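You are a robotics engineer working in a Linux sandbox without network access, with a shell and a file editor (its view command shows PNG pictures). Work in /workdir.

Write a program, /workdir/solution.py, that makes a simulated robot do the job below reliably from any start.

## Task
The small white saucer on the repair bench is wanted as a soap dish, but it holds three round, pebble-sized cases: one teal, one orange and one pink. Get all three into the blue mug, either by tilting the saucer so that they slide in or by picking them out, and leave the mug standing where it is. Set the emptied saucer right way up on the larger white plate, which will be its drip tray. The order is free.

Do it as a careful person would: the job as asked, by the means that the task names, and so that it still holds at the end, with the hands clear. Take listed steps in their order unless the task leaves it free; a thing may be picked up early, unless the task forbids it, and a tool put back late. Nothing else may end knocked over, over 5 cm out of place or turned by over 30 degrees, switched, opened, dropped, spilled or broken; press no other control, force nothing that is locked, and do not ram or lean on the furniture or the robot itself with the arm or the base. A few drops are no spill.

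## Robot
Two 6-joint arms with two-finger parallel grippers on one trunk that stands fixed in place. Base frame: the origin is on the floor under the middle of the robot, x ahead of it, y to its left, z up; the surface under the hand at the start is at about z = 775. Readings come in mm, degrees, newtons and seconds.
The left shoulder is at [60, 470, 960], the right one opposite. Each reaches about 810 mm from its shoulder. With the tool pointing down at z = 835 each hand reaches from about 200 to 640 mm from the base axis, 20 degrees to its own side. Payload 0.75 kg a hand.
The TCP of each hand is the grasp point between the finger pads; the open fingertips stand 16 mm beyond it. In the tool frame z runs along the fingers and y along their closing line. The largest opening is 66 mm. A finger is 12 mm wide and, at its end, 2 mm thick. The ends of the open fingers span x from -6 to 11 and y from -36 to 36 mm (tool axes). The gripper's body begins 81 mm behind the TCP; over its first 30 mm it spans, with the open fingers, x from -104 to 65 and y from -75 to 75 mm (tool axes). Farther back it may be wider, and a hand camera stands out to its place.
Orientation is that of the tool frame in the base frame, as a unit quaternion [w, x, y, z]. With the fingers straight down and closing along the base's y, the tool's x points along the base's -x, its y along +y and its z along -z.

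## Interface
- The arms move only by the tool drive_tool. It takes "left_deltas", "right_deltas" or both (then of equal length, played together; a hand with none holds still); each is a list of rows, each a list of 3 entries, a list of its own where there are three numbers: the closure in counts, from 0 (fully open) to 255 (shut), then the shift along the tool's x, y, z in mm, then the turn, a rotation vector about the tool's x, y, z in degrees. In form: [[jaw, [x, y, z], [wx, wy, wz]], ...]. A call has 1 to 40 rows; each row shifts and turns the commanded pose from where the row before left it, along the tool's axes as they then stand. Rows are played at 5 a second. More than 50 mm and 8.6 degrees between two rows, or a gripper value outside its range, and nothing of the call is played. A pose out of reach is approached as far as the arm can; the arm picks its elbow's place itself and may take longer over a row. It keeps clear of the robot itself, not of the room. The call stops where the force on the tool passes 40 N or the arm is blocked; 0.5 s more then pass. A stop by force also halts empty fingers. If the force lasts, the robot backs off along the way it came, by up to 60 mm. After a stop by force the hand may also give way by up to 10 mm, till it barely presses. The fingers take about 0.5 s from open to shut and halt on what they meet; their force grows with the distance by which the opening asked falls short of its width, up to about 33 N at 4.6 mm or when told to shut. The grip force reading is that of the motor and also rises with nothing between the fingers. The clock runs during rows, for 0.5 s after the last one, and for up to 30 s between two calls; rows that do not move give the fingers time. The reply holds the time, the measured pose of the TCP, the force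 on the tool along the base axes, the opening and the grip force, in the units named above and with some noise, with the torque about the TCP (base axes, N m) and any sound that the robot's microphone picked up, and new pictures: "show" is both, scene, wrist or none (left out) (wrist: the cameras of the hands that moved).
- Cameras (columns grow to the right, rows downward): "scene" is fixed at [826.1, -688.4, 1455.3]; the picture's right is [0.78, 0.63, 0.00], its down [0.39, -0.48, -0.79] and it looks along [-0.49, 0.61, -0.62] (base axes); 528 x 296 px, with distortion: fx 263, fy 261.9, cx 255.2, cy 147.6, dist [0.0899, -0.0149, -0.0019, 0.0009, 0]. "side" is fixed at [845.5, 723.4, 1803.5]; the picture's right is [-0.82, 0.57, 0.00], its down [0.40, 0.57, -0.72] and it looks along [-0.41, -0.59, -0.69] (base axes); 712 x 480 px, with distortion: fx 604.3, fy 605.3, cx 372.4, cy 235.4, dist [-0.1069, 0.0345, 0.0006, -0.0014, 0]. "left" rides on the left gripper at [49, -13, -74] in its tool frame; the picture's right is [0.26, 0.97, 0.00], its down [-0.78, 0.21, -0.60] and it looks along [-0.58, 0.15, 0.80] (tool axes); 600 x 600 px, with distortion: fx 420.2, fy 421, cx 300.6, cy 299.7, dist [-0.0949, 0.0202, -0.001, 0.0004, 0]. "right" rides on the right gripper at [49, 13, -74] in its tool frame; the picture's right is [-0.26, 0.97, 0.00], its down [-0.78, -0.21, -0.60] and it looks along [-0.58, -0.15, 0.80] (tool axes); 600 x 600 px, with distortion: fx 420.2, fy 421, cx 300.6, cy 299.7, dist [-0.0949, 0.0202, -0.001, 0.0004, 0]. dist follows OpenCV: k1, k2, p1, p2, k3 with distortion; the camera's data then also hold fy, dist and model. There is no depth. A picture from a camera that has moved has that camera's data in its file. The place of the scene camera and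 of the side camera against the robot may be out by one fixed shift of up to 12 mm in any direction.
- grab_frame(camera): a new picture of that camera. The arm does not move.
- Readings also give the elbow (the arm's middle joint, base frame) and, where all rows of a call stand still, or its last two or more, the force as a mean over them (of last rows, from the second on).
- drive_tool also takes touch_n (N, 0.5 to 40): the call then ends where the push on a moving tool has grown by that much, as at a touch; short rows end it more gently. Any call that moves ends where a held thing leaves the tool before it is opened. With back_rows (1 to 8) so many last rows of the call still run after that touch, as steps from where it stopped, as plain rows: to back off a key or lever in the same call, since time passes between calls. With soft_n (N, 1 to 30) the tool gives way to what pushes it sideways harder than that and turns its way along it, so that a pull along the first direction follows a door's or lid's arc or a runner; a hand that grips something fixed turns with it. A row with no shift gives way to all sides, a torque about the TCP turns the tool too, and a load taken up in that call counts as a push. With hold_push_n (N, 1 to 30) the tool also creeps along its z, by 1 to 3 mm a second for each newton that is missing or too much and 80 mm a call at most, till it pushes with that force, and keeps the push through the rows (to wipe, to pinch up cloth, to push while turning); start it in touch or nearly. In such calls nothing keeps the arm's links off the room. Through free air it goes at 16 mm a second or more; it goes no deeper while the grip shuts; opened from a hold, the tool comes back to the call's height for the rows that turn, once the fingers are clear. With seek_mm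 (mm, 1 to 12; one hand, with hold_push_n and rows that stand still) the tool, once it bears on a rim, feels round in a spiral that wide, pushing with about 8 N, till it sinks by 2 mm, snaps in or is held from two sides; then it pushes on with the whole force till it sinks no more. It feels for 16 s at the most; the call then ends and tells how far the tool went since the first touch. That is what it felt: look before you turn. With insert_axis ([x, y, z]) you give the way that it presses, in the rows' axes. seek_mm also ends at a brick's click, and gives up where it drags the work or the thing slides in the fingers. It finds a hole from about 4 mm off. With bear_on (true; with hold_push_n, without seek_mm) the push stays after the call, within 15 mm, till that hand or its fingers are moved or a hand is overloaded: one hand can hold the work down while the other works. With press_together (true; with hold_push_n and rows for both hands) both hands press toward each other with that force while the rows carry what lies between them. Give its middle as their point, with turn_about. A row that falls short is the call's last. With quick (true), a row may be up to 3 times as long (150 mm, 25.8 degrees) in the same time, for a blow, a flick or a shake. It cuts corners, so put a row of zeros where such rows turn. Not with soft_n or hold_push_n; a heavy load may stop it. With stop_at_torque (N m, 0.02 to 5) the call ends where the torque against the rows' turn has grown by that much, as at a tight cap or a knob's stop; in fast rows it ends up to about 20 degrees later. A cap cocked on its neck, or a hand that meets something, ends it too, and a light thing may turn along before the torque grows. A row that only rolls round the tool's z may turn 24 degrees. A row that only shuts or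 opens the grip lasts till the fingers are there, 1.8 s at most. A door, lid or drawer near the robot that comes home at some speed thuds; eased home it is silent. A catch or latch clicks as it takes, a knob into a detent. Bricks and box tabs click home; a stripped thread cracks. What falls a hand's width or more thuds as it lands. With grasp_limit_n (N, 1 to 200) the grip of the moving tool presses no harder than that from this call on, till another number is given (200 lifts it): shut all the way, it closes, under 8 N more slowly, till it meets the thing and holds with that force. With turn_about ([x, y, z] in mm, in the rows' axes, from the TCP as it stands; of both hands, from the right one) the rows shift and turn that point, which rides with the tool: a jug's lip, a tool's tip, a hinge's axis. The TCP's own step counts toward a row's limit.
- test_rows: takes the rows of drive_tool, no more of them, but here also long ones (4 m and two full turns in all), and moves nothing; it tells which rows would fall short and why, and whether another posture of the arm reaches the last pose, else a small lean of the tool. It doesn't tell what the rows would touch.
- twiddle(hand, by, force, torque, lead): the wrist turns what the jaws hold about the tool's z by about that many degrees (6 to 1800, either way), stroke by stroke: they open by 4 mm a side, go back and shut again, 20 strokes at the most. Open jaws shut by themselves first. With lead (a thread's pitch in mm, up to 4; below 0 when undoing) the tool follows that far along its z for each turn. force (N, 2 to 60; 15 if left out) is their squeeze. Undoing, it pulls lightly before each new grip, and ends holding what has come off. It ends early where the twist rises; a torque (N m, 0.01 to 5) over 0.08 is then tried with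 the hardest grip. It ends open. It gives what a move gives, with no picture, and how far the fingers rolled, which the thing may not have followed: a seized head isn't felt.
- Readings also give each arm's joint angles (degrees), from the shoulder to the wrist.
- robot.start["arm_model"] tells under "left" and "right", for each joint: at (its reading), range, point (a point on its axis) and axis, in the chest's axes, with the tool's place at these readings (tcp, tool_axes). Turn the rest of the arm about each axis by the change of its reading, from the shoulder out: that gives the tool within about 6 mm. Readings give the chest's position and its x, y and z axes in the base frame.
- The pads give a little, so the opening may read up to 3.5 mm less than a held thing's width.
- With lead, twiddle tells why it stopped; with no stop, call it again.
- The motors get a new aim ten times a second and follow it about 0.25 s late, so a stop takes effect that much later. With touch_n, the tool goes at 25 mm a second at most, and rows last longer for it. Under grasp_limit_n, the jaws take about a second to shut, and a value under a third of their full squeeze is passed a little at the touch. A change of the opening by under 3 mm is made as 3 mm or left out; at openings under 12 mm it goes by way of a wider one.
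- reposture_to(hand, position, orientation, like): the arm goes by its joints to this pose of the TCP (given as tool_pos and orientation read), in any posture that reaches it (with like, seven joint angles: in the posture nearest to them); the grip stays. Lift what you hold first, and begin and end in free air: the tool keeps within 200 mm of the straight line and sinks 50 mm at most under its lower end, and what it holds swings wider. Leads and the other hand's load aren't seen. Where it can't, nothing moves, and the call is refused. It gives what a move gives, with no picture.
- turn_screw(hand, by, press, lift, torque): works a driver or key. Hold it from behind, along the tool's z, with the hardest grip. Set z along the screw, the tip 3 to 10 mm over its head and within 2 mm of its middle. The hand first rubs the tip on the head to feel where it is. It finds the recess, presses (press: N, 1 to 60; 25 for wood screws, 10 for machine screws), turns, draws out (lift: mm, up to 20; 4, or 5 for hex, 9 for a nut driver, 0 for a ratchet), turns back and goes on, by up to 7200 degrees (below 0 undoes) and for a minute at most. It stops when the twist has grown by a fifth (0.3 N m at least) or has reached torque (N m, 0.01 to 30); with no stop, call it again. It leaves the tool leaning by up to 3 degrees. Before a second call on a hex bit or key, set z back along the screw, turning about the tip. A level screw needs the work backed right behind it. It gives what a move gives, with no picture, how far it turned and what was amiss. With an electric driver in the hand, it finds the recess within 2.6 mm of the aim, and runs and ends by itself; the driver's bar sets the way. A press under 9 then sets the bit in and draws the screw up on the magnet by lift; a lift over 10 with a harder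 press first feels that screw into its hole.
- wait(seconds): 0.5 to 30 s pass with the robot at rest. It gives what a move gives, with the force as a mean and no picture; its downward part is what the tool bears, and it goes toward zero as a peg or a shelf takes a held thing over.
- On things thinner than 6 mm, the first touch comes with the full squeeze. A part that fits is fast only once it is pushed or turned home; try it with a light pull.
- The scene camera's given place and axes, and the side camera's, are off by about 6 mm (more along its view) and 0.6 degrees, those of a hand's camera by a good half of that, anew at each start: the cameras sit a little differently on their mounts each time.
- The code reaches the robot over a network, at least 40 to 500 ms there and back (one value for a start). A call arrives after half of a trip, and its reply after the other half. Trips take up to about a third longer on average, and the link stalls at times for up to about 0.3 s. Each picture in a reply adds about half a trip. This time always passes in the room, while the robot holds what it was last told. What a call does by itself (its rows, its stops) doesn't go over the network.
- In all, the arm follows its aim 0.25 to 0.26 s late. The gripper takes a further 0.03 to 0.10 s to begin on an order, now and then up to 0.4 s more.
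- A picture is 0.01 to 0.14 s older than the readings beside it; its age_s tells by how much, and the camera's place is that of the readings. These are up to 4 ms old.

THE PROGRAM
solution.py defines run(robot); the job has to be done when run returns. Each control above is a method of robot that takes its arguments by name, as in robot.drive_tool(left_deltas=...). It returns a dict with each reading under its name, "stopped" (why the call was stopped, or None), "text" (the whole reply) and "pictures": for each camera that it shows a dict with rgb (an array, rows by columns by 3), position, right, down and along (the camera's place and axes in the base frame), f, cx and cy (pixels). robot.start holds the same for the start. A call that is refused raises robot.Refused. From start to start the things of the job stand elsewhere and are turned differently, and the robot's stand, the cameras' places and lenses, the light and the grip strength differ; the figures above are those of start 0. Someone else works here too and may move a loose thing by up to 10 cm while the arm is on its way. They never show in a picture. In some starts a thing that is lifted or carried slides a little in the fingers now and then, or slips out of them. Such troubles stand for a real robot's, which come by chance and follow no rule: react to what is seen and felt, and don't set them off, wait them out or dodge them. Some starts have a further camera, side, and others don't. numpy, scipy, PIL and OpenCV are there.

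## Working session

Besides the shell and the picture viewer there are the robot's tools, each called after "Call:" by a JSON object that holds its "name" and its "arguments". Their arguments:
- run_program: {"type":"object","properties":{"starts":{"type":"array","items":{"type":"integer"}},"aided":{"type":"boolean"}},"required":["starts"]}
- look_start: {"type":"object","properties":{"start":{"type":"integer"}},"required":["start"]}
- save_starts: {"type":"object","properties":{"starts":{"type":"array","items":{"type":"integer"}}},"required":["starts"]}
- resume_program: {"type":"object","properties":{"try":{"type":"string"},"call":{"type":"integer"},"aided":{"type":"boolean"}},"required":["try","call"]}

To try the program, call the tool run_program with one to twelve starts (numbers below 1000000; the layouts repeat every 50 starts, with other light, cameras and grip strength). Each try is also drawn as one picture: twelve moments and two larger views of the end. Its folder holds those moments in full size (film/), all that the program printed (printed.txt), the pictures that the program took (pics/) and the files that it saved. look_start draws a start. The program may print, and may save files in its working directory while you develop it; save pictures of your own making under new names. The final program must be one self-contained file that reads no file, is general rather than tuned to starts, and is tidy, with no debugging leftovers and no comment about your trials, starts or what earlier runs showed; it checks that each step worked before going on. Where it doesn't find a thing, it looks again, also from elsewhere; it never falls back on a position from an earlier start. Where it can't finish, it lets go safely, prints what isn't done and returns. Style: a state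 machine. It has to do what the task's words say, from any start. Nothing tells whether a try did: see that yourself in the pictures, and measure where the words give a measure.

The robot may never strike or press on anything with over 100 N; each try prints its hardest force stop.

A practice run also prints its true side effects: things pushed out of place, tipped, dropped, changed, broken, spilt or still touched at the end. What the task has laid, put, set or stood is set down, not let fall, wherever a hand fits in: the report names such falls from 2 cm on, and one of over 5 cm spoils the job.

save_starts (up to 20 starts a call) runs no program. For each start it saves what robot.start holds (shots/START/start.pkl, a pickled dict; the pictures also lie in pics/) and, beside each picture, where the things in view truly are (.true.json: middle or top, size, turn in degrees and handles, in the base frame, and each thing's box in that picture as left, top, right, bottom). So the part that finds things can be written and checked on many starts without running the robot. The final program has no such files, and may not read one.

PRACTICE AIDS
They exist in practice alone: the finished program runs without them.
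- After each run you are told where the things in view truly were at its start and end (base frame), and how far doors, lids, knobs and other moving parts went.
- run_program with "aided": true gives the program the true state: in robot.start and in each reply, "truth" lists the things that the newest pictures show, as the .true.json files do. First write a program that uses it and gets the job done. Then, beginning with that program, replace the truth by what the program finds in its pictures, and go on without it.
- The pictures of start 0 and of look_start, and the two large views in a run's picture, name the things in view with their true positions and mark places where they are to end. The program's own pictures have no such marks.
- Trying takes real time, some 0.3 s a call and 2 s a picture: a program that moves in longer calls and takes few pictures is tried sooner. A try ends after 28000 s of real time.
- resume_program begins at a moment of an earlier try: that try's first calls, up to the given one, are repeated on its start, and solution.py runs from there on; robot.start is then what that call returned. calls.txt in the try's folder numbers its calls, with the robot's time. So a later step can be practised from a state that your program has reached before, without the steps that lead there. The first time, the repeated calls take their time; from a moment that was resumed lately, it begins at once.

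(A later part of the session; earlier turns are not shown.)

Call:
{"name": "run_program", "arguments": {"starts": [10], "aided": true}}

```text
start 10: the program ran to its end; ended at 78 s after 48 calls; force stops 0; side effects: none; picture: runs/006_start10/film.png
truly, at the start (base frame, mm): earplug case middle [480.0, -91.0, 836.0], turned -90.0 degrees; mug middle [467.0, 120.0, 822.0], turned 131.0 degrees; earplug case middle [500.0, -58.0, 836.0], turned -90.0 degrees; earplug case middle [460.0, -58.0, 836.0], turned -90.0 degrees; saucer middle [480.0, -70.0, 830.0], turned -90.0 degrees; side plate middle [401.0, -301.0, 785.0], turned 176.0 degrees; duct tape middle [480.0, -70.0, 799.0], turned -90.0 degrees
truly, at the end (base frame, mm): earplug case middle [480.0, -91.0, 836.0], turned -90.0 degrees; mug middle [467.0, 120.0, 822.0], turned 131.0 degrees; earplug case middle [500.0, -58.0, 836.0], turned -90.0 degrees; earplug case middle [460.0, -58.0, 836.0], turned -90.0 degrees; saucer middle [480.0, -70.0, 830.0], turned -90.0 degrees; side plate middle [401.0, -301.0, 785.0], turned 176.0 degrees; cartridge fuse middle [596.0, 452.0, 780.0], turned -90.0 degrees; cartridge fuse middle [596.0, 502.0, 780.0], turned -90.0 degrees; red lead middle [661.0, 332.0, 779.0]; fuse tester button middle [668.0, 475.0, 807.0], slid to -0.0 (shut 0.0, open 3.0); blue lead middle [662.0, 168.0, 779.0]; fuse tester middle [700.0, 475.0, 794.0], turned -90.0 degrees; duct tape middle [480.0, -70.0, 799.0], turned -90.0 degrees; fume extractor switch middle [690.0, -511.0, 908.0], turned to -0.0 degrees (shut 0.0, open 36.0); plain red lead plug middle [788.0, 325.0, 782.0], turned -90.0 degrees; banded red lead plug middle [788.0, 360.0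, 782.0], turned -90.0 degrees
truly, parts that move: fume extractor switch turns from 0 (shut) to 36 (open) degrees: -0 at the start, -0 to -0 on the way, -0 at the end; fuse tester button slides from 0 (shut) to 3 (open) mm: -0 at the start, -0 to -0 on the way, -0 at the end
 F [-6.8  8.9 -5.8] w 66.0 0.0 None
     left [ 0.4 -0.3  1.1]
away         t=65.8 left cmd [ 330.  330. 1000.] err [ 1.4 -1.2 -3.9] rot [-0.5  0.6 -0.1] q [ 27.   -8.4   0.  111.8   0.8  76.9  -3.3] F [11.4 -6.2  0.5] w 66.0 0.0 None
low          t=68.1 left cmd [350. 330. 830.] err [ 2.1 -4.9  3.9] rot [-0.9 -0.6 -0.3] q [ 26.   10.    0.  124.9   0.8  44.3  -4.8] F [ 0.8 -1.9  6.3] w 66.0 0.1 None
touch        t=71.5 left cmd [350. 330. 770.] err [ 4.2 -5.  22.3] rot [-1.  -0.7 -0.6] q [ 25.9  16.6   0.  126.1   1.   36.3  -5.6] F [ 2.5 -2.2  2.8] w 66.0 0.2 stopped in row 13 (left hand): the force on the tool changed by as much as was asked; the commanded pose now lies on the row's line, as far along as the tool got
time: 71.5
left_tool_pos: [354.2, 325.0, 792.3]
left_orientation: [0.008, 0.264, 0.964, -0.007]
left_force: [2.5, -2.2, 2.8]
left_moment: [-0.25, 0.07, -0.08]
left_width: 66.0
left_finger_force: 0.2
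left_joint angles: [25.9, 16.6, 0.0, 126.1, 1.0, 36.3, -5.6]
left_elbow: [187.9, 407.9, 1230.9]
right_tool_pos: [294.8, -401.0, 1079.0]
right_orientation: [-0.004, -0.001, 1.0, 0.0]
right_force: [4.8, 2.7, 4.1]
right_moment: [-0.09, 0.32, -0.04]
right_width: 66.0
right_finger_force: 0.0
right_joint angles: [16.3, -21.3, 0.0, 107.9, 0.1, 93.8, 16.2]
right_elbow: [8.9, -484.9, 1261.0]
left joints allow a turn about the tool's z of: [170.0, -180.0]
chest position: [-0.1, -0.0, 960.1]
chest axes: [[1.0, 0.0, 0.0001], [0.0, 1.0, 0.0001], [-0.0001, -0.0001, 1.0]]
stopped in row 13 (left hand): the force on the tool changed by as much as was asked; the commanded pose now lies on the row's line, as far along as the tool got
zero         t=72.8 left cmd [354.2 325.  792.3] err [0.  0.  0.1] rot [0. 0. 0.] q [ 25.9  16.6   0.  126.1   1.   36.3  -5.6] F [ 3.9 -1.4  2.2] w 66.0 0.0 None
up60         t=74.3 left cmd [354.2 325.  852.3] err [-5.   2.4 -7.8] rot [0.4 1.1 0.2] q [ 25.8   8.5   0.  124.4   0.9  47.4  -5.2] F [  0.3   0.3 -10.4] w 66.0 0.1 None
down30       t=75.6 left cmd [354.2 325.  822.3] err [ 3.1 -1.9  5.1] rot [-0.3 -0.5  0.4] q [ 25.9  11.3   0.  124.6   0.9  42.5  -5.1] F [-2.2  2.1  5.5] w 66.0 0.1 None
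up           t=77.5 left cmd [354.2 325.  922.3] err [-2.   1.  -8.8] rot [0.6 1.4 0.2] q [ 25.8   1.1   0.  117.9   0.8  61.5  -4.9] F [ 2.8 -1.5 -8.1] w 66.0 0.0 None
left hand would fall short: row 1 (row 1: joint 6 at its end (1 is at the shoulder); short by 2.0 mm and 28.0 degrees; another posture of the arm reaches the last pose)
```

```bash
cd /workdir; grep -v "^right_\|^chest" runs/006_start10/printed.txt | cut -c1-200 | sed 's/ left cmd//; s/w 6[56].[0-9] 0.. //'
```

```text
park         t=2.1 right cmd [ 300. -400. 1080.] err [-3.1  0.8 -1.6] rot [-0.   0.6  0.1] q [ 16.6 -20.4   0.  107.4   0.   94.1  16.4] F [11.1  3.6  7.2] None
hover570     t=4.8 [458.8  11.2 980.3] err [-2.4  1.3  8.7] rot [-0.4 -0.2  0.3] q [49.1 30.9  0.  64.  -0.1 54.7  0.4] F [-4.5  3.4  3.3] None
near         t=7.3 [483.4 -17.1 915.3] err [-2.2 -0.4  3.9] rot [-0.1  0.   0.1] q [49.2 42.9  0.  56.1 -0.1 50.9  0.4] F [-14.9  16.   -1.1] None
at           t=9.6 [494.9 -30.3 885. ] err [-2.6  0.3  3.7] rot [0.  0.1 0.2] q [49.2 49.1  0.  50.5 -0.1 50.5  0.4] F [-15.7  18.    1. ] None
fix          t=10.9 [497.4 -30.5 881.3] err [-2.  -0.3  3.7] rot [-0.1  0.1  0.2] q [49.  49.9  0.  49.6  0.  50.5  0.2] F [-16.3  18.5   1.3] None
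     left [ 0.5 -0.5  0. ]
fix          t=12.2 [496.9 -30.  881.3] err [-0.6 -1.   3.3] rot [-0.3 -0.1  0.1] q [48.9 49.9  0.  49.8  0.1 50.1  0.1] F [ 4.  -6.2  4.1] None
     left [ 1.4 -0.7 -0.4]
fix          t=13.6 [495.5 -29.2 881.7] err [-0.8 -0.3 -1.9] rot [-0.   0.2  0.2] q [48.9 49.9  0.  50.5  0.1 49.7  0.1] F [ 7.5 -9.2  3.9] None
     left [-0.2  0.8 -5.2]
up4          t=14.9 [495.6 -30.  890.9] err [-0.9  1.2 -8. ] rot [0.4 0.6 0.2] q [48.9 49.9  0.  49.7  0.1 51.   0.1] F [-11.2  10.5  -4.2] None
     left [-0.2  1.5 -6.1]
up4          t=16.2 [495.8 -31.5 897. ] err [ 0.1  1.2 -5.3] rot [0.2 0.4 0.2] q [48.9 50.   0.  48.1  0.1 52.4  0.1] F [-6.3  6.9 -1.8] None
     left [ 1.  -0.   2.7]
up4          t=17.5 [494.8 -31.4 894.3] err [ 1.   1.  -3.8] rot [0.2 0.4 0.2] q [48.9 49.9  0.  48.4  0.1 52.1  0.1] F [  9.8 -11.2   3.6] None
     left [ 0.9 -0.1  1.5]
up4          t=18.8 [493.8 -31.3 892.8] err [ 0.6  1.9 -7.4] rot [0.4 0.6 0.2] q [49.  49.9  0.  49.3  0.1 51.5  0.2] F [ 11.8 -13.2   2. ] None
     left [-0.5  0.9 -3.6]
back4        t=20.1 [491.7 -29.1 896.4] err [ -1.2   3.6 -21.3] rot [1.3 1.5 0.2] q [49.  49.9  0.  50.9  0.  51.1  0.2] F [ 13.7 -14.3  -3.2] None
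     left [ -1.7   1.7 -13.9]
back4        t=21.4 [493.4 -30.9 910.3] err [ -1.7   3.8 -22.7] rot [1.3 1.5 0.2] q [49.  49.9  0.  48.6  0.  53.5  0.2] F [-0.3  1.2 -7.4] None
     left [-0.5  0.1 -1.4]
back4        t=22.7 [494.  -31.  911.7] err [ -1.9   3.6 -21.3] rot [1.3 1.5 0.2] q [49.  49.8  0.  48.1  0.  53.9  0.2] F [-1.2  1.9 -7.3] None
     left [-0.1 -0.2  1.4]
hover585     t=24.4 [468.7  -0.2 980.3] err [  1.8  -1.4 -19.2] rot [0.8 1.  0.2] q [48.9 37.7  0.  56.9  0.1 56.7  0.1] F [ 16.7 -20.1  -0.4] None
near         t=27.0 [493.4 -28.5 915.3] err [-1.2  0.9  3.8] rot [-0.1  0.1  0.2] q [49.  47.2  0.  48.1  0.  54.7  0.2] F [-16.7  19.3  -2.5] None
at           t=29.3 [504.8 -41.7 885. ] err [-2.1  1.9  3.6] rot [-0.   0.2  0.2] q [49.  53.7  0.  41.7  0.  54.7  0.2] F [-17.1  19.7   1.3] None
fix          t=30.6 [507.  -43.6 881.4] err [-1.4  0.4  4.6] rot [-0.5 -0.1  0.2] q [49.  55.   0.  39.8  0.  54.9  0.2] F [-20.7  22.7  -2.2] None
     left [ 0.8 -1.5  1. ]
fix          t=31.9 [506.2 -42.2 880.4] err [-0.7 -0.7  4.3] rot [-0.3 -0.   0.2] q [49.  55.   0.  40.1  0.  54.7  0.2] F [ 4.9 -6.3  5.3] None
     left [ 0.7 -1.2 -0.3]
fix          t=33.2 [505.5 -41.  880.7] err [-1.2 -0.3 -2.8] rot [0.1 0.3 0.2] q [49.  55.   0.  41.2  0.  54.1  0.2] F [  8.7 -11.1   3.5] None
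     left [-0.5  0.4 -7.1]
up4          t=34.5 [506.1 -41.4 891.8] err [-2.   0.6 -7.8] rot [0.4 0.6 0.2] q [49.  55.   0.  39.9  0.  55.8  0.2] F [-10.7  12.4  -3.4] None
     left [-0.7  0.9 -5. ]
up4          t=35.9 [506.8 -42.3 896.8] err [-1.9  0.5 -4.6] rot [0.2 0.4 0.3] q [49.  55.   0.  38.3  0.  57.1  0.2] F [-14.7  15.9  -3.3] None
     left [ 0.1 -0.1  3.2]
up4          t=37.2 [506.7 -42.2 893.6] err [-1.6  0.2 -1.1] rot [0.1 0.3 0.3] q [49.  55.   0.  38.3  0.  57.   0.2] F [-2.5  2.6  2.6] None
     left [ 0.3 -0.3  3.5]
up4          t=38.5 [506.5 -42.  890.1] err [-0.4 -0.7  2.9] rot [-0.3 -0.   0.3] q [49.  55.   0.  38.3  0.  56.6  0.2] F [-0.5 -1.6  3.7] None
     left [ 1.3 -1.   4. ]
back4        t=39.8 [502.6 -38.  886.1] err [ -1.2   0.8 -17.3] rot [1.  1.1 0.3] q [49.  55.   0.  42.5  0.1 54.   0.2] F [ 18.4 -21.5  -0.3] None
     left [ -0.8   1.5 -20.2]
back4        t=41.1 [503.4 -39.5 906.3] err [ -1.5   2.  -22.7] rot [1.3 1.3 0.4] q [48.9 55.   0.  39.5  0.  57.4  0.2] F [-0.9  2.7 -7. ] None
     left [-0.3  1.2 -5.4]
back4        t=42.4 [503.7 -40.7 911.7] err [ -1.    2.3 -20.4] rot [1.2 1.3 0.4] q [48.9 55.   0.  38.2  0.  58.6  0.2] F [-4.1  4.2 -6.8] None
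     left [0.5 0.3 2.3]
hover595     t=44.1 [475.4  -7.8 980.3] err [  2.7  -1.3 -20. ] rot [1.  1.1 0.3] q [48.9 40.8  0.  51.6  0.1 59.2  0.2] F [ 18.3 -21.9   1.2] None
near         t=46.6 [500.  -36.1 915.3] err [-1.7  2.3  3.7] rot [-0.1  0.1  0.2] q [49.  50.   0.  42.9  0.1 57.1  0.2] F [-16.1  18.8  -0.5] None
at           t=48.9 [511.5 -49.4 885. ] err [-0.6  0.7  5.3] rot [-0.5 -0.1  0.2] q [49.  58.3  0.  32.6  0.  58.8  0.3] F [-21.1  24.7  -1.1] None
fix          t=50.3 [512.  -50.  879.7] err [ 0.2 -0.7  5.8] rot [-0.5 -0.1  0.2] q [49.  59.5  0.  31.2  0.  59.   0.3] F [-20.2  24.2  -1.7] None
     left [ 0.7 -1.3  0.5]
fix          t=51.6 [511.3 -48.7 879.2] err [-0.4 -0.1 -0.8] rot [0.1 0.3 0.2] q [49.  59.4  0.  32.4  0.  58.5  0.3] F [  9.5 -11.4   2.6] None
     left [-0.6  0.6 -6.6]
fix          t=52.9 [511.9 -49.2 885.8] err [-0.7 -0.2 -2.2] rot [0.1 0.2 0.3] q [49.  59.5  0.  31.3  0.  59.4  0.3] F [-16.5  18.3  -3.3] None
     left [-0.3 -0.  -1.4]
up4          t=54.2 [512.1 -49.2 891.2] err [-0.8 -0.1 -2. ] rot [0.1 0.2 0.3] q [49.  59.5  0.  30.2  0.  60.5  0.3] F [-16.1  18.6  -3.8] None
     left [-0.2  0.1  0.2]
up4          t=55.5 [512.3 -49.2 891. ] err [-0.8 -0.1 -1.6] rot [0.1 0.2 0.3] q [49.  59.5  0.  30.1  0.  60.5  0.3] F [-14.2  16.8  -2. ] None
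     left [0.  0.1 0.4]
up4          t=56.8 [512.3 -49.3 890.6] err [ 0.  -1.1  2.7] rot [-0.3 -0.   0.3] q [49.  59.6  0.  29.4  0.  60.9  0.3] F [-19.7  22.3  -2.2] None
     left [ 0.8 -1.   4.3]
up4          t=58.1 [511.5 -48.3 886.3] err [ -2.9   2.1 -15.9] rot [1.  1.1 0.3] q [49.  59.4  0.  33.6  0.  58.4  0.2] F [ 18.9 -21.8   0.8] None
     left [ -2.9   3.2 -18.6]
back4        t=59.5 [511.7 -48.4 904.9] err [ -2.    1.2 -13.4] rot [0.7 0.8 0.3] q [49.  59.5  0.  29.4  0.  62.2  0.3] F [ 1.8 -1.8 -1.5] None
     left [ 0.9 -0.9  2.5]
back4        t=60.8 [510.8 -47.5 902.4] err [ -1.8   1.2 -16.7] rot [0.9 1.  0.3] q [49.  59.5  0.  30.5  0.  61.5  0.3] F [ 18.5 -21.2   1.4] None
     left [ 0.2  0.  -3.3]
back4        t=62.1 [510.7 -47.6 905.7] err [ -1.5   1.  -15.6] rot [0.9 1.  0.3] q [49.  59.5  0.  29.7  0.  62.1  0.3] F [-6.8  8.9 -5.8] None
     left [ 0.4 -0.3  1.1]
away         t=65.8 [ 330.  330. 1000.] err [ 1.4 -1.2 -3.9] rot [-0.5  0.6 -0.1] q [ 27.   -8.4   0.  111.8   0.8  76.9  -3.3] F [11.4 -6.2  0.5] None
low          t=68.1 [350. 330. 830.] err [ 2.1 -4.9  3.9] rot [-0.9 -0.6 -0.3] q [ 26.   10.    0.  124.9   0.8  44.3  -4.8] F [ 0.8 -1.9  6.3] None
touch        t=71.5 [350. 330. 770.] err [ 4.2 -5.  22.3] rot [-1.  -0.7 -0.6] q [ 25.9  16.6   0.  126.1   1.   36.3  -5.6] F [ 2.5 -2.2  2.8] stopped in row 13 (left hand): the f
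time: 71.5
left_tool_pos: [354.2, 325.0, 792.3]
left_orientation: [0.008, 0.264, 0.964, -0.007]
left_force: [2.5, -2.2, 2.8]
left_moment: [-0.25, 0.07, -0.08]
left_width: 66.0
left_finger_force: 0.2
left_joint angles: [25.9, 16.6, 0.0, 126.1, 1.0, 36.3, -5.6]
left_elbow: [187.9, 407.9, 1230.9]
left joints allow a turn about the tool's z of: [170.0, -180.0]
stopped in row 13 (left hand): the force on the tool changed by as much as was asked; the commanded pose now lies on the row's line, as far along as the tool got
zero         t=72.8 [354.2 325.  792.3] err [0.  0.  0.1] rot [0. 0. 0.] q [ 25.9  16.6   0.  126.1   1.   36.3  -5.6] F [ 3.9 -1.4  2.2] None
up60         t=74.3 [354.2 325.  852.3] err [-5.   2.4 -7.8] rot [0.4 1.1 0.2] q [ 25.8   8.5   0.  124.4   0.9  47.4  -5.2] F [  0.3   0.3 -10.4] None
down30       t=75.6 [354.2 325.  822.3] err [ 3.1 -1.9  5.1] rot [-0.3 -0.5  0.4] q [ 25.9  11.3   0.  124.6   0.9  42.5  -5.1] F [-2.2  2.1  5.5] None
up           t=77.5 [354.2 325.  922.3] err [-2.   1.  -8.8] rot [0.6 1.4 0.2] q [ 25.8   1.1   0.  117.9   0.8  61.5  -4.9] F [ 2.8 -1.5 -8.1] None
left hand would fall short: row 1 (row 1: joint 6 at its end (1 is at the shoulder); short by 2.0 mm and 28.0 degrees; another posture of the arm reaches the last pose)
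```

```bash
cd /workdir; ls; ls src exp runs; cat src/a_vision.py
```

```text
calib.py
exp
fing.py
kin.py
pics
plan0.py
rect.py
runs
shots
solution.py
src
start0
t_coarse.py
t_mount.py
tl.py
v
exp:
base.py
e1.py
e2.py
e3.py

runs:
003_start2
004_start0
005_start0
006_start10

src:
a_vision.py
"""Empty a saucer's three cases into a mug, then set the saucer on a plate.

Lengths are in mm and angles in degrees, in the robot's base frame unless said otherwise.
"""
import itertools
from dataclasses import dataclass, field, replace

import cv2
import numpy as np
from scipy.ndimage import map_coordinates, maximum_filter
from scipy.spatial.transform import Rotation

UP = np.array([0.0, 0.0, 1.0])
BENCH_Z = 775.0
WORK_X, WORK_Y = (230.0, 760.0), (-560.0, 560.0)


# ---------------------------------------------------------------- geometry

def turn(vector):
    return Rotation.from_rotvec(vector, degrees=True).as_matrix()


def turn_vector(matrix):
    return Rotation.from_matrix(matrix).as_rotvec(degrees=True)


def unit(vector):
    return vector / np.maximum(np.linalg.norm(vector, axis=-1, keepdims=True), 1e-9)


def swing(start, end):
    """The shortest turn from one direction to another, as a rotation vector."""
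    cross = np.cross(start, end)
    return unit(cross) * np.degrees(np.arctan2(np.linalg.norm(cross), start @ end))


def heading(azimuth):
    return np.array([np.cos(np.radians(azimuth)), np.sin(np.radians(azimuth)), 0.0])


def bearing(vector):
    return float(np.degrees(np.arctan2(vector[1], vector[0])))


def apart(a, b):
    """Distance in plan."""
    return float(np.hypot(a[0] - b[0], a[1] - b[1]))


def at_height(point, z):
    return np.array([point[0], point[1], z], float)


def revolve(profile, count=48):
    angles = np.arange(count) * 2 * np.pi / count
    return np.array([(r * np.cos(a), r * np.sin(a), z) for r, z in profile for a in angles])


# ---------------------------------------------------------------- the things

@dataclass(frozen=True)
class Shape:
    """A round thing. Its origin is the middle of its top; tone weighs R, G and B to make it stand out."""
    radius: float
    height: float
    profile: tuple
    tone: tuple = None


SAUCER = Shape(74.5, 20.0, ((73.3, 0.0), (74.6, -1.2), (73.8, -3.0)))
PLATE = Shape(99.3, 20.0, ((98.0, 0.0), (99.3, -1.2), (98.5, -3.0)))
MUG = Shape(39.0, 95.0, ((37.0, -0.3),))
CASE_PROFILE = ((17.0, 0.0), (18.0, -1.0), (18.0, -19.0), (17.0, -20.0))
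CASES = {"teal": Shape(18.0, 20.0, CASE_PROFILE, (-1.0, 1.0, 0.0)),
         "orange": Shape(18.0, 20.0, CASE_PROFILE, (0.0, 1.0, -1.0)),
         "pink": Shape(18.0, 20.0, CASE_PROFILE, (0.5, -1.0, 0.5))}
CASE_HUES = {"teal": (158, 200), "orange": (12, 46), "pink": (300, 352)}
BLUE_HUES = (200, 242)


@dataclass
class Fit:
    """Where a shape lies in a picture, and how well its outline was matched."""
    top: np.ndarray
    axis: np.ndarray
    matched: float = 0.0
    seen: float = 0.0
    covariance: np.ndarray = None


# ---------------------------------------------------------------- pictures

class View:
    """A picture with its camera model. hidden marks the pixels that the hand's own fingers cover."""

    def __init__(self, picture):
        rgb = cv2.GaussianBlur(np.asarray(picture["rgb"], np.float32), (0, 0), 0.8)
        brightest, darkest = rgb.max(axis=2), rgb.min(axis=2)
        greys = rgb[(brightest - darkest < 0.22 * brightest) & (darkest > 40) & (brightest < 250)]
        cast = np.median(greys / greys.mean(axis=1, keepdims=True), axis=0) if len(greys) > 200 else 1.0
        self.rgb = np.where(darkest[..., None] > 248, rgb, rgb / cast).astype(np.float32)
        self.white = self.rgb.min(axis=2)
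        self.hsv = cv2.cvtColor(self.rgb / 255, cv2.COLOR_RGB2HSV)
        self.hidden = np.zeros(self.white.shape, np.uint8)
        self.position = np.array(picture["position"], float)
        self.axes = Rotation.from_matrix(np.array([picture[k] for k in ("right", "down", "along")]).T).as_matrix()
        self.focal = np.array([picture["f"], picture.get("fy", picture["f"])])
        self.middle = np.array([picture["cx"], picture["cy"]])
        self.distortion = np.array(picture.get("dist", np.zeros(5)), float)

    def project(self, points):
        """Pixels of points; those far outside the field of view land far outside the picture."""
        local = (np.asarray(points) - self.position) @ self.axes
        flat = local[..., :2] / np.maximum(local[..., 2:], 1e-3)
        x, y = flat[..., 0], flat[..., 1]
        k1, k2, p1, p2, k3 = self.distortion
        r2 = np.minimum(x * x + y * y, 1.8)
        bent = flat * (1 + r2 * (k1 + r2 * (k2 + r2 * k3)))[..., None]
        x, y = np.clip(x, -1.4, 1.4), np.clip(y, -1.4, 1.4)
        bent += np.stack([2 * p1 * x * y + p2 * (r2 + 2 * x * x), p1 * (r2 + 2 * y * y) + 2 * p2 * x * y], axis=-1)
        return np.clip(bent * self.focal + self.middle, -1e4, 1e4)

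    def ray(self, pixel):
        matrix = np.array([[self.focal[0], 0, self.middle[0]], [0, self.focal[1], self.middle[1]], [0, 0, 1]])
        flat = cv2.undistortPoints(np.array([[pixel]], float), matrix, self.distortion)[0, 0]
        return self.axes @ np.append(flat, 1.0)

    def on_plane(self, pixel, z):
        ray = self.ray(pixel)
        return self.position + ray * (z - self.position[2]) / min(ray[2], -1e-3)

    @staticmethod
    def sample(image, pixels, outside=np.nan):
        return map_coordinates(np.asarray(image, np.float32), [pixels[..., 1], pixels[..., 0]], order=1, cval=outside)

    def shows(self, pixels):
        return self.sample(self.hidden, pixels, outside=1.0) == 0

    def coloured(self, hues, saturation=0.2):
        hue, strength, value = np.moveaxis(self.hsv, 2, 0)
        return (hue > hues[0]) & (hue < hues[1]) & (strength > saturation) & (strength * value > 0.05)

    def relief(self, shape):
        """The picture as one channel in which the shape is brighter than its surroundings."""
        return self.white if shape.tone is None else self.rgb @ np.array(shape.tone, np.float32)

    def silhouette(self, points):
        """The corners of the convex outline of points, in order."""
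        local = (points - self.position) @ self.axes
        ahead = local[:, 2] > 3
        if ahead.sum() < 3:
            return np.empty((0, 3))
        flat = (local[ahead, :2] / local[ahead, 2:]).astype(np.float32)
        return points[ahead][cv2.convexHull(flat, returnPoints=False)[:, 0]]

    def cover(self, points):
        """The pixels that a convex body covers."""
        mask = np.zeros(self.white.shape, np.uint8)
        corners = self.silhouette(points)
        if len(corners) > 2:
            edge = np.linspace(corners, np.roll(corners, -1, axis=0), 8, endpoint=False, axis=1).reshape(-1, 3)
            cv2.fillPoly(mask, [self.project(edge).round().astype(np.int32)], 1)
        return mask


def grown(mask, pixels):
    return cv2.dilate(mask.astype(np.uint8), np.ones((2 * pixels + 1, 2 * pixels + 1), np.uint8))


def body_points(shape, top, axis=UP):
    return top + revolve(shape.profile) @ turn(swing(UP, axis)).T


def outline(view, points, count=110):
    """Evenly spread points of a convex body's outline, with the outline's outward normals in the picture."""
    corners = view.silhouette(points)
    if len(corners) < 3:
        return np.empty((0, 3)), np.empty((0, 2))
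    corners = np.vstack([corners, corners[:1]])
    run = np.r_[0, np.cumsum(np.linalg.norm(np.diff(unit(corners - view.position), axis=0), axis=1))]
    marks = np.linspace(0, run[-1], count, endpoint=False)
    edge = np.stack([np.interp(marks, run, corners[:, k]) for k in range(3)], axis=1)
    pixels = view.project(edge)
    along = unit(np.roll(pixels, -1, axis=0) - np.roll(pixels, 1, axis=0))
    return edge, np.c_[along[:, 1], -along[:, 0]]


def find_edges(view, image, pixels, normals, reach, least):
    """Along each normal, the sharpest fall of the image within reach: its offset, and whether there is one."""
    steps = np.arange(-reach - 1.5, reach + 1.6, 0.5)
    places = pixels[:, None] + steps[None, :, None] * normals[:, None]
    values = np.where(view.shows(places), view.sample(image, places), np.nan)
    fall = np.nan_to_num(values[:, :-4] - values[:, 4:])
    best = 1 + np.argmax(np.sqrt(np.maximum(fall[:, 1:-1], 0)) * (1 - 0.4 * (steps[3:-3] / reach) ** 2), axis=1)
    before, peak, after = (fall[np.arange(len(fall)), best + k] for k in (-1, 0, 1))
    between = np.clip((before - after) / np.minimum(before - 2 * peak + after, -1e-6) / 2, -1, 1)
    return steps[best + 2] + 0.5 * between, peak > least


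def align(place, count, offsets, normals, prior, weight, tolerance):
    """Robust least squares for the change of `count` parameters that moves place(change) onto the edges found.

    prior(change) gives further residuals in standard deviations. Returns the change and its covariance.
    """
    change, nudge = np.zeros(count), 0.02
    origin = place(change)

    def residuals(x):
        return np.r_[np.sum((place(x) - origin) * normals, axis=1) - offsets, prior(x)]

    for scale in np.geomspace(4 * tolerance, tolerance, 5):
        errors = residuals(change)
        slopes = np.stack([(residuals(change + nudge * e) - errors) / nudge for e in np.eye(count)], axis=1)
        weights = np.ones(len(errors))
        weights[:len(offsets)] = weight / (1 + (errors[:len(offsets)] / scale) ** 2) ** 2
        covariance = np.linalg.inv(slopes.T @ (slopes * weights[:, None]))
        change -= covariance @ slopes.T @ (weights * errors)
    return change, covariance


def fit_shape(view, shape, top, axis=UP, slack=15.0, rise=8.0, lean=3.0, image=None, skip=None, least=10.0):
    """Match a shape's outline to the picture's edges, from a guess that is good to slack mm in the picture's plane,
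    rise mm along the axis and lean degrees. Edges that border on the mask skip are left out."""
    image = view.relief(shape) if image is None else image
    guess, frame = np.array(top, float), turn(swing(UP, axis))
    top, tilt = guess.copy(), np.zeros(2)
    widest = float(np.clip(slack * view.focal[0] / np.linalg.norm(guess - view.position), 4, 60))
    for reach in [*np.geomspace(widest, 3, 5), 3.0]:
        tilted = turn(frame[:, :2] @ tilt) @ frame[:, 2]
        edge, normals = outline(view, body_points(shape, top, tilted))
        if len(edge) == 0:
            return Fit(top, tilted)
        pixels = view.project(edge)
        offsets, found = find_edges(view, image, pixels, normals, reach, least)
        seen = view.shows(pixels)
        if skip is not None:
            clear = view.sample(skip, pixels + (offsets * found + 3)[:, None] * normals, outside=0.0) == 0
            seen, found = seen & clear, found & clear
        if found.sum() < 10:
            return Fit(top, tilted, 0.0, float(seen.mean()))
        arms = edge[found] - top

        def place(x):
            return view.project(top + x[:3] + arms @ turn(frame[:, :2] @ x[3:]).T)

        def prior(x):
            return np.r_[(top + x[:3] - guess) @ frame / [3 * slack, 3 * slack, rise], (tilt + x[3:]) / lean]

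        tolerance = max(reach / 3, 1.2)
        change, covariance = align(place, 5, offsets[found], normals[found], prior, 0.6 / tolerance ** 2, tolerance)
        top, tilt = top + change[:3], tilt + change[3:]
    close = found & seen & (np.abs(offsets) < 1.5)
    return Fit(top, turn(frame[:, :2] @ tilt) @ frame[:, 2], float(close.sum() / max(seen.sum(), 1)),
               float(seen.mean()), covariance)


def ring_candidates(view, shape, z, near=None, within=None, count=4):
    """Likely middles of a bright, level ring of the shape's size at height z, best first."""
    step = 3.0
    xs, ys = np.arange(WORK_X[0] - 110, WORK_X[1] + 110, step), np.arange(WORK_Y[0] - 110, WORK_Y[1] + 110, step)
    grid = np.stack([*np.meshgrid(xs, ys), np.full((len(ys), len(xs)), z)], axis=-1)
    pixels = view.project(grid)
    plan = cv2.GaussianBlur(np.sqrt(view.sample(view.white, pixels, outside=0.0)), (0, 0), 0.8)
    slope = np.stack(np.gradient(plan)[::-1]) * (1 - grown(~view.shows(pixels), 2))
    slope /= np.hypot(*slope) + 0.3
    half = int(1.3 * shape.radius / step) + 3
    dx, dy = np.meshgrid(np.arange(-half, half + 1) * step, np.arange(-half, half + 1) * step)
    distance = np.maximum(np.hypot(dx, dy), 1e-6)
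    score = np.zeros(plan.shape)
    for scale in (0.92, 0.96, 1.0, 1.04, 1.08):
        ring = np.exp(-0.5 * ((distance - scale * shape.profile[0][0]) / 2.5) ** 2)
        ring /= ring.sum() * distance
        score = np.maximum(score, -cv2.filter2D(slope[0], -1, ring * dx) - cv2.filter2D(slope[1], -1, ring * dy))
    allowed = (np.abs(grid[..., 0] - np.mean(WORK_X)) < np.ptp(WORK_X) / 2) & (np.abs(grid[..., 1]) < WORK_Y[1])
    if near is not None:
        allowed &= np.hypot(grid[..., 0] - near[0], grid[..., 1] - near[1]) < within
    if shape is MUG:
        collar = ((distance > 33) & (distance < 55)).astype(float)
        blue = view.sample(view.coloured(BLUE_HUES, 0.4), pixels, outside=0.0)
        score *= np.clip(cv2.filter2D(blue, -1, collar / collar.sum()) / 0.08, 0, 1)
    score *= allowed
    peaks = np.argwhere((score == maximum_filter(score, 11)) & (score > 0.07))
    return [grid[i, j] for i, j in sorted(peaks, key=lambda p: -score[p[0], p[1]])[:count]]
```

```bash
cd /workdir; cat exp/base.py; cat exp/e3.py; cat kin.py; cat tl.py; cat t_mount.py
```

```text
import pickle, time
import numpy as np, cv2
from scipy.spatial.transform import Rotation as Rot
np.set_printoptions(precision=1,suppress=True,linewidth=200)
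def quat2R(q): return Rot.from_quat([q[1],q[2],q[3],q[0]]).as_matrix()
def R2quat(R):
    q=Rot.from_matrix(R).as_quat(); return [q[3],q[0],q[1],q[2]]
def rv(v): return Rot.from_rotvec(np.radians(v)).as_matrix()
def lg(R): return np.degrees(Rot.from_matrix(R).as_rotvec())
DOWN=np.diag([-1.,1,-1])
def ori(az,tilt,roll=0): return rv([0,0,az])@rv([0,-tilt,0])@DOWN@rv([0,0,roll])
SH={'left':np.array([60,470,960.]),'right':np.array([60,-470,960.])}
def azim(h,p): return np.degrees(np.arctan2(p[1]-SH[h][1],p[0]-SH[h][0]))
LOG=[]
class Arm:
    def __init__(s,robot,h):
        s.r=robot; s.h=h; s.last=robot.start; s.p=np.array(s.last[h+'_tool_pos']); s.R=quat2R(s.last[h+'_orientation']); s.jaw=0
    def meas(s): return np.array(s.last[s.h+'_tool_pos']),quat2R(s.last[s.h+'_orientation'])
    def rows(s,p,R,jaw,step,turn):
        n=int(max(1,np.ceil(np.linalg.norm(p-s.p)/step),np.ceil(np.linalg.norm(lg(s.R.T@R))/turn)))
        w=lg(s.R.T@R)/n; d=(p-s.p)/n; Rc=s.R; out=[]
        for i in range(n):
            out.append([jaw,(Rc.T@d).tolist(),w.tolist()]); Rc=Rc@rv(w)
        return out
    def go(s,p=None,R=None,jaw=None,step=30,turn=8,hold=0,tag='',show=None,**kw):
        p=s.p if p is None else np.array(p,float); R=s.R if R is None else R; s.jaw=s.jaw if jaw is None else jaw
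        rows=s.rows(p,R,s.jaw,step,turn)+[[s.jaw,[0,0,0],[0,0,0]]]*hold
        while rows:
            a=dict(kw)
            if show and len(rows)<=40: a['show']=show
            s.last=s.r.drive_tool(**{s.h+'_deltas':rows[:40]},**a); rows=rows[40:]
        s.p,s.R=p,R
        s.note(tag)
        return s.last
    def note(s,tag):
        pm,Rm=s.meas(); L=s.last;h=s.h
        print(f"{tag:12s} t={L['time']:.1f} {h} cmd",s.p,'err',pm-s.p,'rot',lg(Rm@s.R.T),'q',np.array(L[h+'_joint angles']),'F',np.array(L[h+'_force']),'w',L[h+'_width'],L[h+'_finger_force'],L['stopped'])
        LOG.append((tag,h,s.p.copy(),s.R.copy(),L))
def save(): pickle.dump(LOG,open('log.pkl','wb'))
def tr(reply,name): return [np.array(t['centre']) for t in reply['truth'] if t['name']==name]
def run(robot):
    L=Arm(robot,'left'); Rr=Arm(robot,'right')
    S=tr(robot.start,'saucer')[0]
    try:
        Rr.go([300,-400,1080],tag='park')
        for tilt,reach in ((30,570),(30,585),(30,595)):
            az=-49; u=np.array([np.cos(np.radians(az)),np.sin(np.radians(az)),0]); R=ori(az,tilt)
            W=SH['left']+u*np.sqrt(reach**2-90**2)+[0,0,90]; G=W+200*R[:,2]
            G[2]=max(G[2],885)
            L.go(G-110*R[:,2],R,tag=f'hover{reach}',hold=2)
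            L.go(G-35*R[:,2],R,tag='near',step=12,hold=2)
            L.go(G,R,tag='at',step=6,hold=2)
            for k in range(3):
                L.go(L.p+G-L.meas()[0],tag='fix',hold=2); print('     left',L.meas()[0]-G)
            G2=G+[0,0,4]
            for k in range(4):
                L.go(L.p+G2-L.meas()[0],tag='up4',hold=2); print('     left',L.meas()[0]-G2)
            G2=G2-u*4
            for k in range(3):
                L.go(L.p+G2-L.meas()[0],tag='back4',hold=2); print('     left',L.meas()[0]-G2)
        L.go([330,330,1000],ori(-30,0),tag='away')
        L.go([350,330,830],ori(-30,0),tag='low',hold=2)
        L.go([350,330,770],tag='touch',step=4,touch_n=6); print(L.last['text'])
        L.p=L.meas()[0]; L.R=L.meas()[1]
        L.go(hold=2,tag='zero')
        L.go(L.p+[0,0,60],hold=2,tag='up60')
        L.go(L.p+[0,0,-30],hold=2,tag='down30')
        L.go(L.p+[0,0,100],hold=2,tag='up')
        print(robot.test_rows(left_deltas=[[0,[0,0,0],[0,0,200]]])['text'])
    finally: save()
import numpy as np
from scipy.spatial.transform import Rotation as Rot
def quat2R(q): return Rot.from_quat([q[1],q[2],q[3],q[0]]).as_matrix()
def R2quat(R):
    q=Rot.from_matrix(R).as_quat(); return [q[3],q[0],q[1],q[2]]
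def rv(v): return Rot.from_rotvec(v).as_matrix()
def fk(m,q,chest=(0,0,960)):
    R=np.eye(3); t=np.zeros(3)
    for a,p,ax,qi in zip(m['at'],m['point'],m['axis'],q):
        ax=np.array(ax,float)
        if not ax.any(): continue
        Rj=rv(ax/np.linalg.norm(ax)*np.radians(qi-a)); p=np.array(p)
        t=t+R@(p-Rj@p); R=R@Rj
    return R@np.array(m['tcp'])+t+chest, R@np.array(m['tool_axes']).T
import pickle, json, glob, numpy as np, os
def truth(s):
    out={}
    for f in glob.glob(f'shots/{s}/pics/*.true.json'):
        for t in json.load(open(f))['things']:
            key=(t['name'],tuple(t['centre']))
            out[key]=t
    return list(out.values())
def start(s): return pickle.load(open(f'shots/{s}/start.pkl','rb'))
import cv2
def mont(ims,cols,path,scale=1):
    ims=[cv2.resize(i,None,fx=scale,fy=scale,interpolation=cv2.INTER_AREA if scale<1 else cv2.INTER_CUBIC) if scale!=1 else i for i in ims]
    h=max(i.shape[0] for i in ims); w=max(i.shape[1] for i in ims)
    rows=(len(ims)+cols-1)//cols
    M=np.zeros((rows*h,cols*w,3),np.uint8)
    for k,i in enumerate(ims): M[k//cols*h:k//cols*h+i.shape[0],k%cols*w:k%cols*w+i.shape[1]]=i
    cv2.imwrite(path,M[:,:,::-1])
def label(im,t):
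    im=np.ascontiguousarray(im.copy()); cv2.putText(im,str(t),(5,22),0,0.7,(255,255,0),2); return im
import sys,time; sys.path.insert(0,'src')
from a_vision import *
from tl import *
from scipy.optimize import minimize
np.set_printoptions(precision=1,suppress=True,linewidth=200)
def q2R(q): return Rotation.from_quat(q,scalar_first=True).as_matrix()
off=np.array([0,0,6.7])
E=[((9.09,2.56,9.3),(14.1,12.78,-15),.08,1,20),((9.0,0,9.3),(-.46,-.06,9.26),.1,.9,10),((-.46,-.06,9.26),(-9.02,2.32,-15),.05,1.6,25)]
def model(w):
    P=[];D=[]
    for sg in(-1,1):
        for a,b,lo,hi,n in E:
            a=(np.array(a)+off+[0,w/2,0])*[1,sg,1]; b=(np.array(b)+off+[0,w/2,0])*[1,sg,1]
            for t in np.linspace(lo,hi,n): P.append(a+t*(b-a)); D.append(unit(b-a))
    return np.array(P),np.array(D)
P,D=model(66)
res={'left':[],'right':[]}; vis=[]
for s in range(30):
    st=start(s)
    for h in res:
        v=View(st['pictures'][h]); pt=np.array(st[h+'_tool_pos']); Rt=q2R(st[h+'_orientation'])
        v.position=Rt.T@(v.position-pt); v.axes=Rt.T@v.axes; given=v.position.copy()
        u=v.project(P); t=unit(v.project(P+D)-u); n=np.c_[t[:,1],-t[:,0]]
        def grads(sg):
            g=cv2.GaussianBlur(np.sqrt(v.rgb),(0,0),sg); return np.gradient(g,axis=1),np.gradient(g,axis=0)
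        def score(X,G):
            u=v.project(P-X[:,None]); i=np.clip(u.round().astype(int),0,599)
            g=np.linalg.norm(G[0][i[...,1],i[...,0]]*n[:,:1]+G[1][i[...,1],i[...,0]]*n[:,1:],axis=-1)
            return (g/(g+.12)).mean(1)
        g=np.stack(np.meshgrid(np.arange(-8,8.1,.5),np.arange(-8,8.1,.5),np.arange(-16,16.1,1)),-1).reshape(-1,3)@v.axes.T
        sc=np.concatenate([score(c,G) for G in [grads(1.2)] for c in np.array_split(g,10)]); x=g[sc.argmax()]
        g=x+np.stack(np.meshgrid(*[np.arange(-.6,.61,.1)]*2,np.arange(-1.5,1.51,.2)),-1).reshape(-1,3)@v.axes.T
        sc=score(g,grads(.6)); x=g[sc.argmax()]
        res[h].append(np.r_[x,x@v.axes,given]); 
        im=st['pictures'][h]['rgb'].copy()
        for q in v.project(P-x): cv2.circle(im,tuple(q.round().astype(int).tolist()),1,(255,0,0),-1)
        vis.append(im[120:450])
        print(s,h,given,x,round(sc.max(),2),end=' | ' if h=='left' else '\n')
for h in res: print(h,np.mean(res[h],0),np.std(res[h],0))
mont(vis[:18],3,'v/a.png')
```

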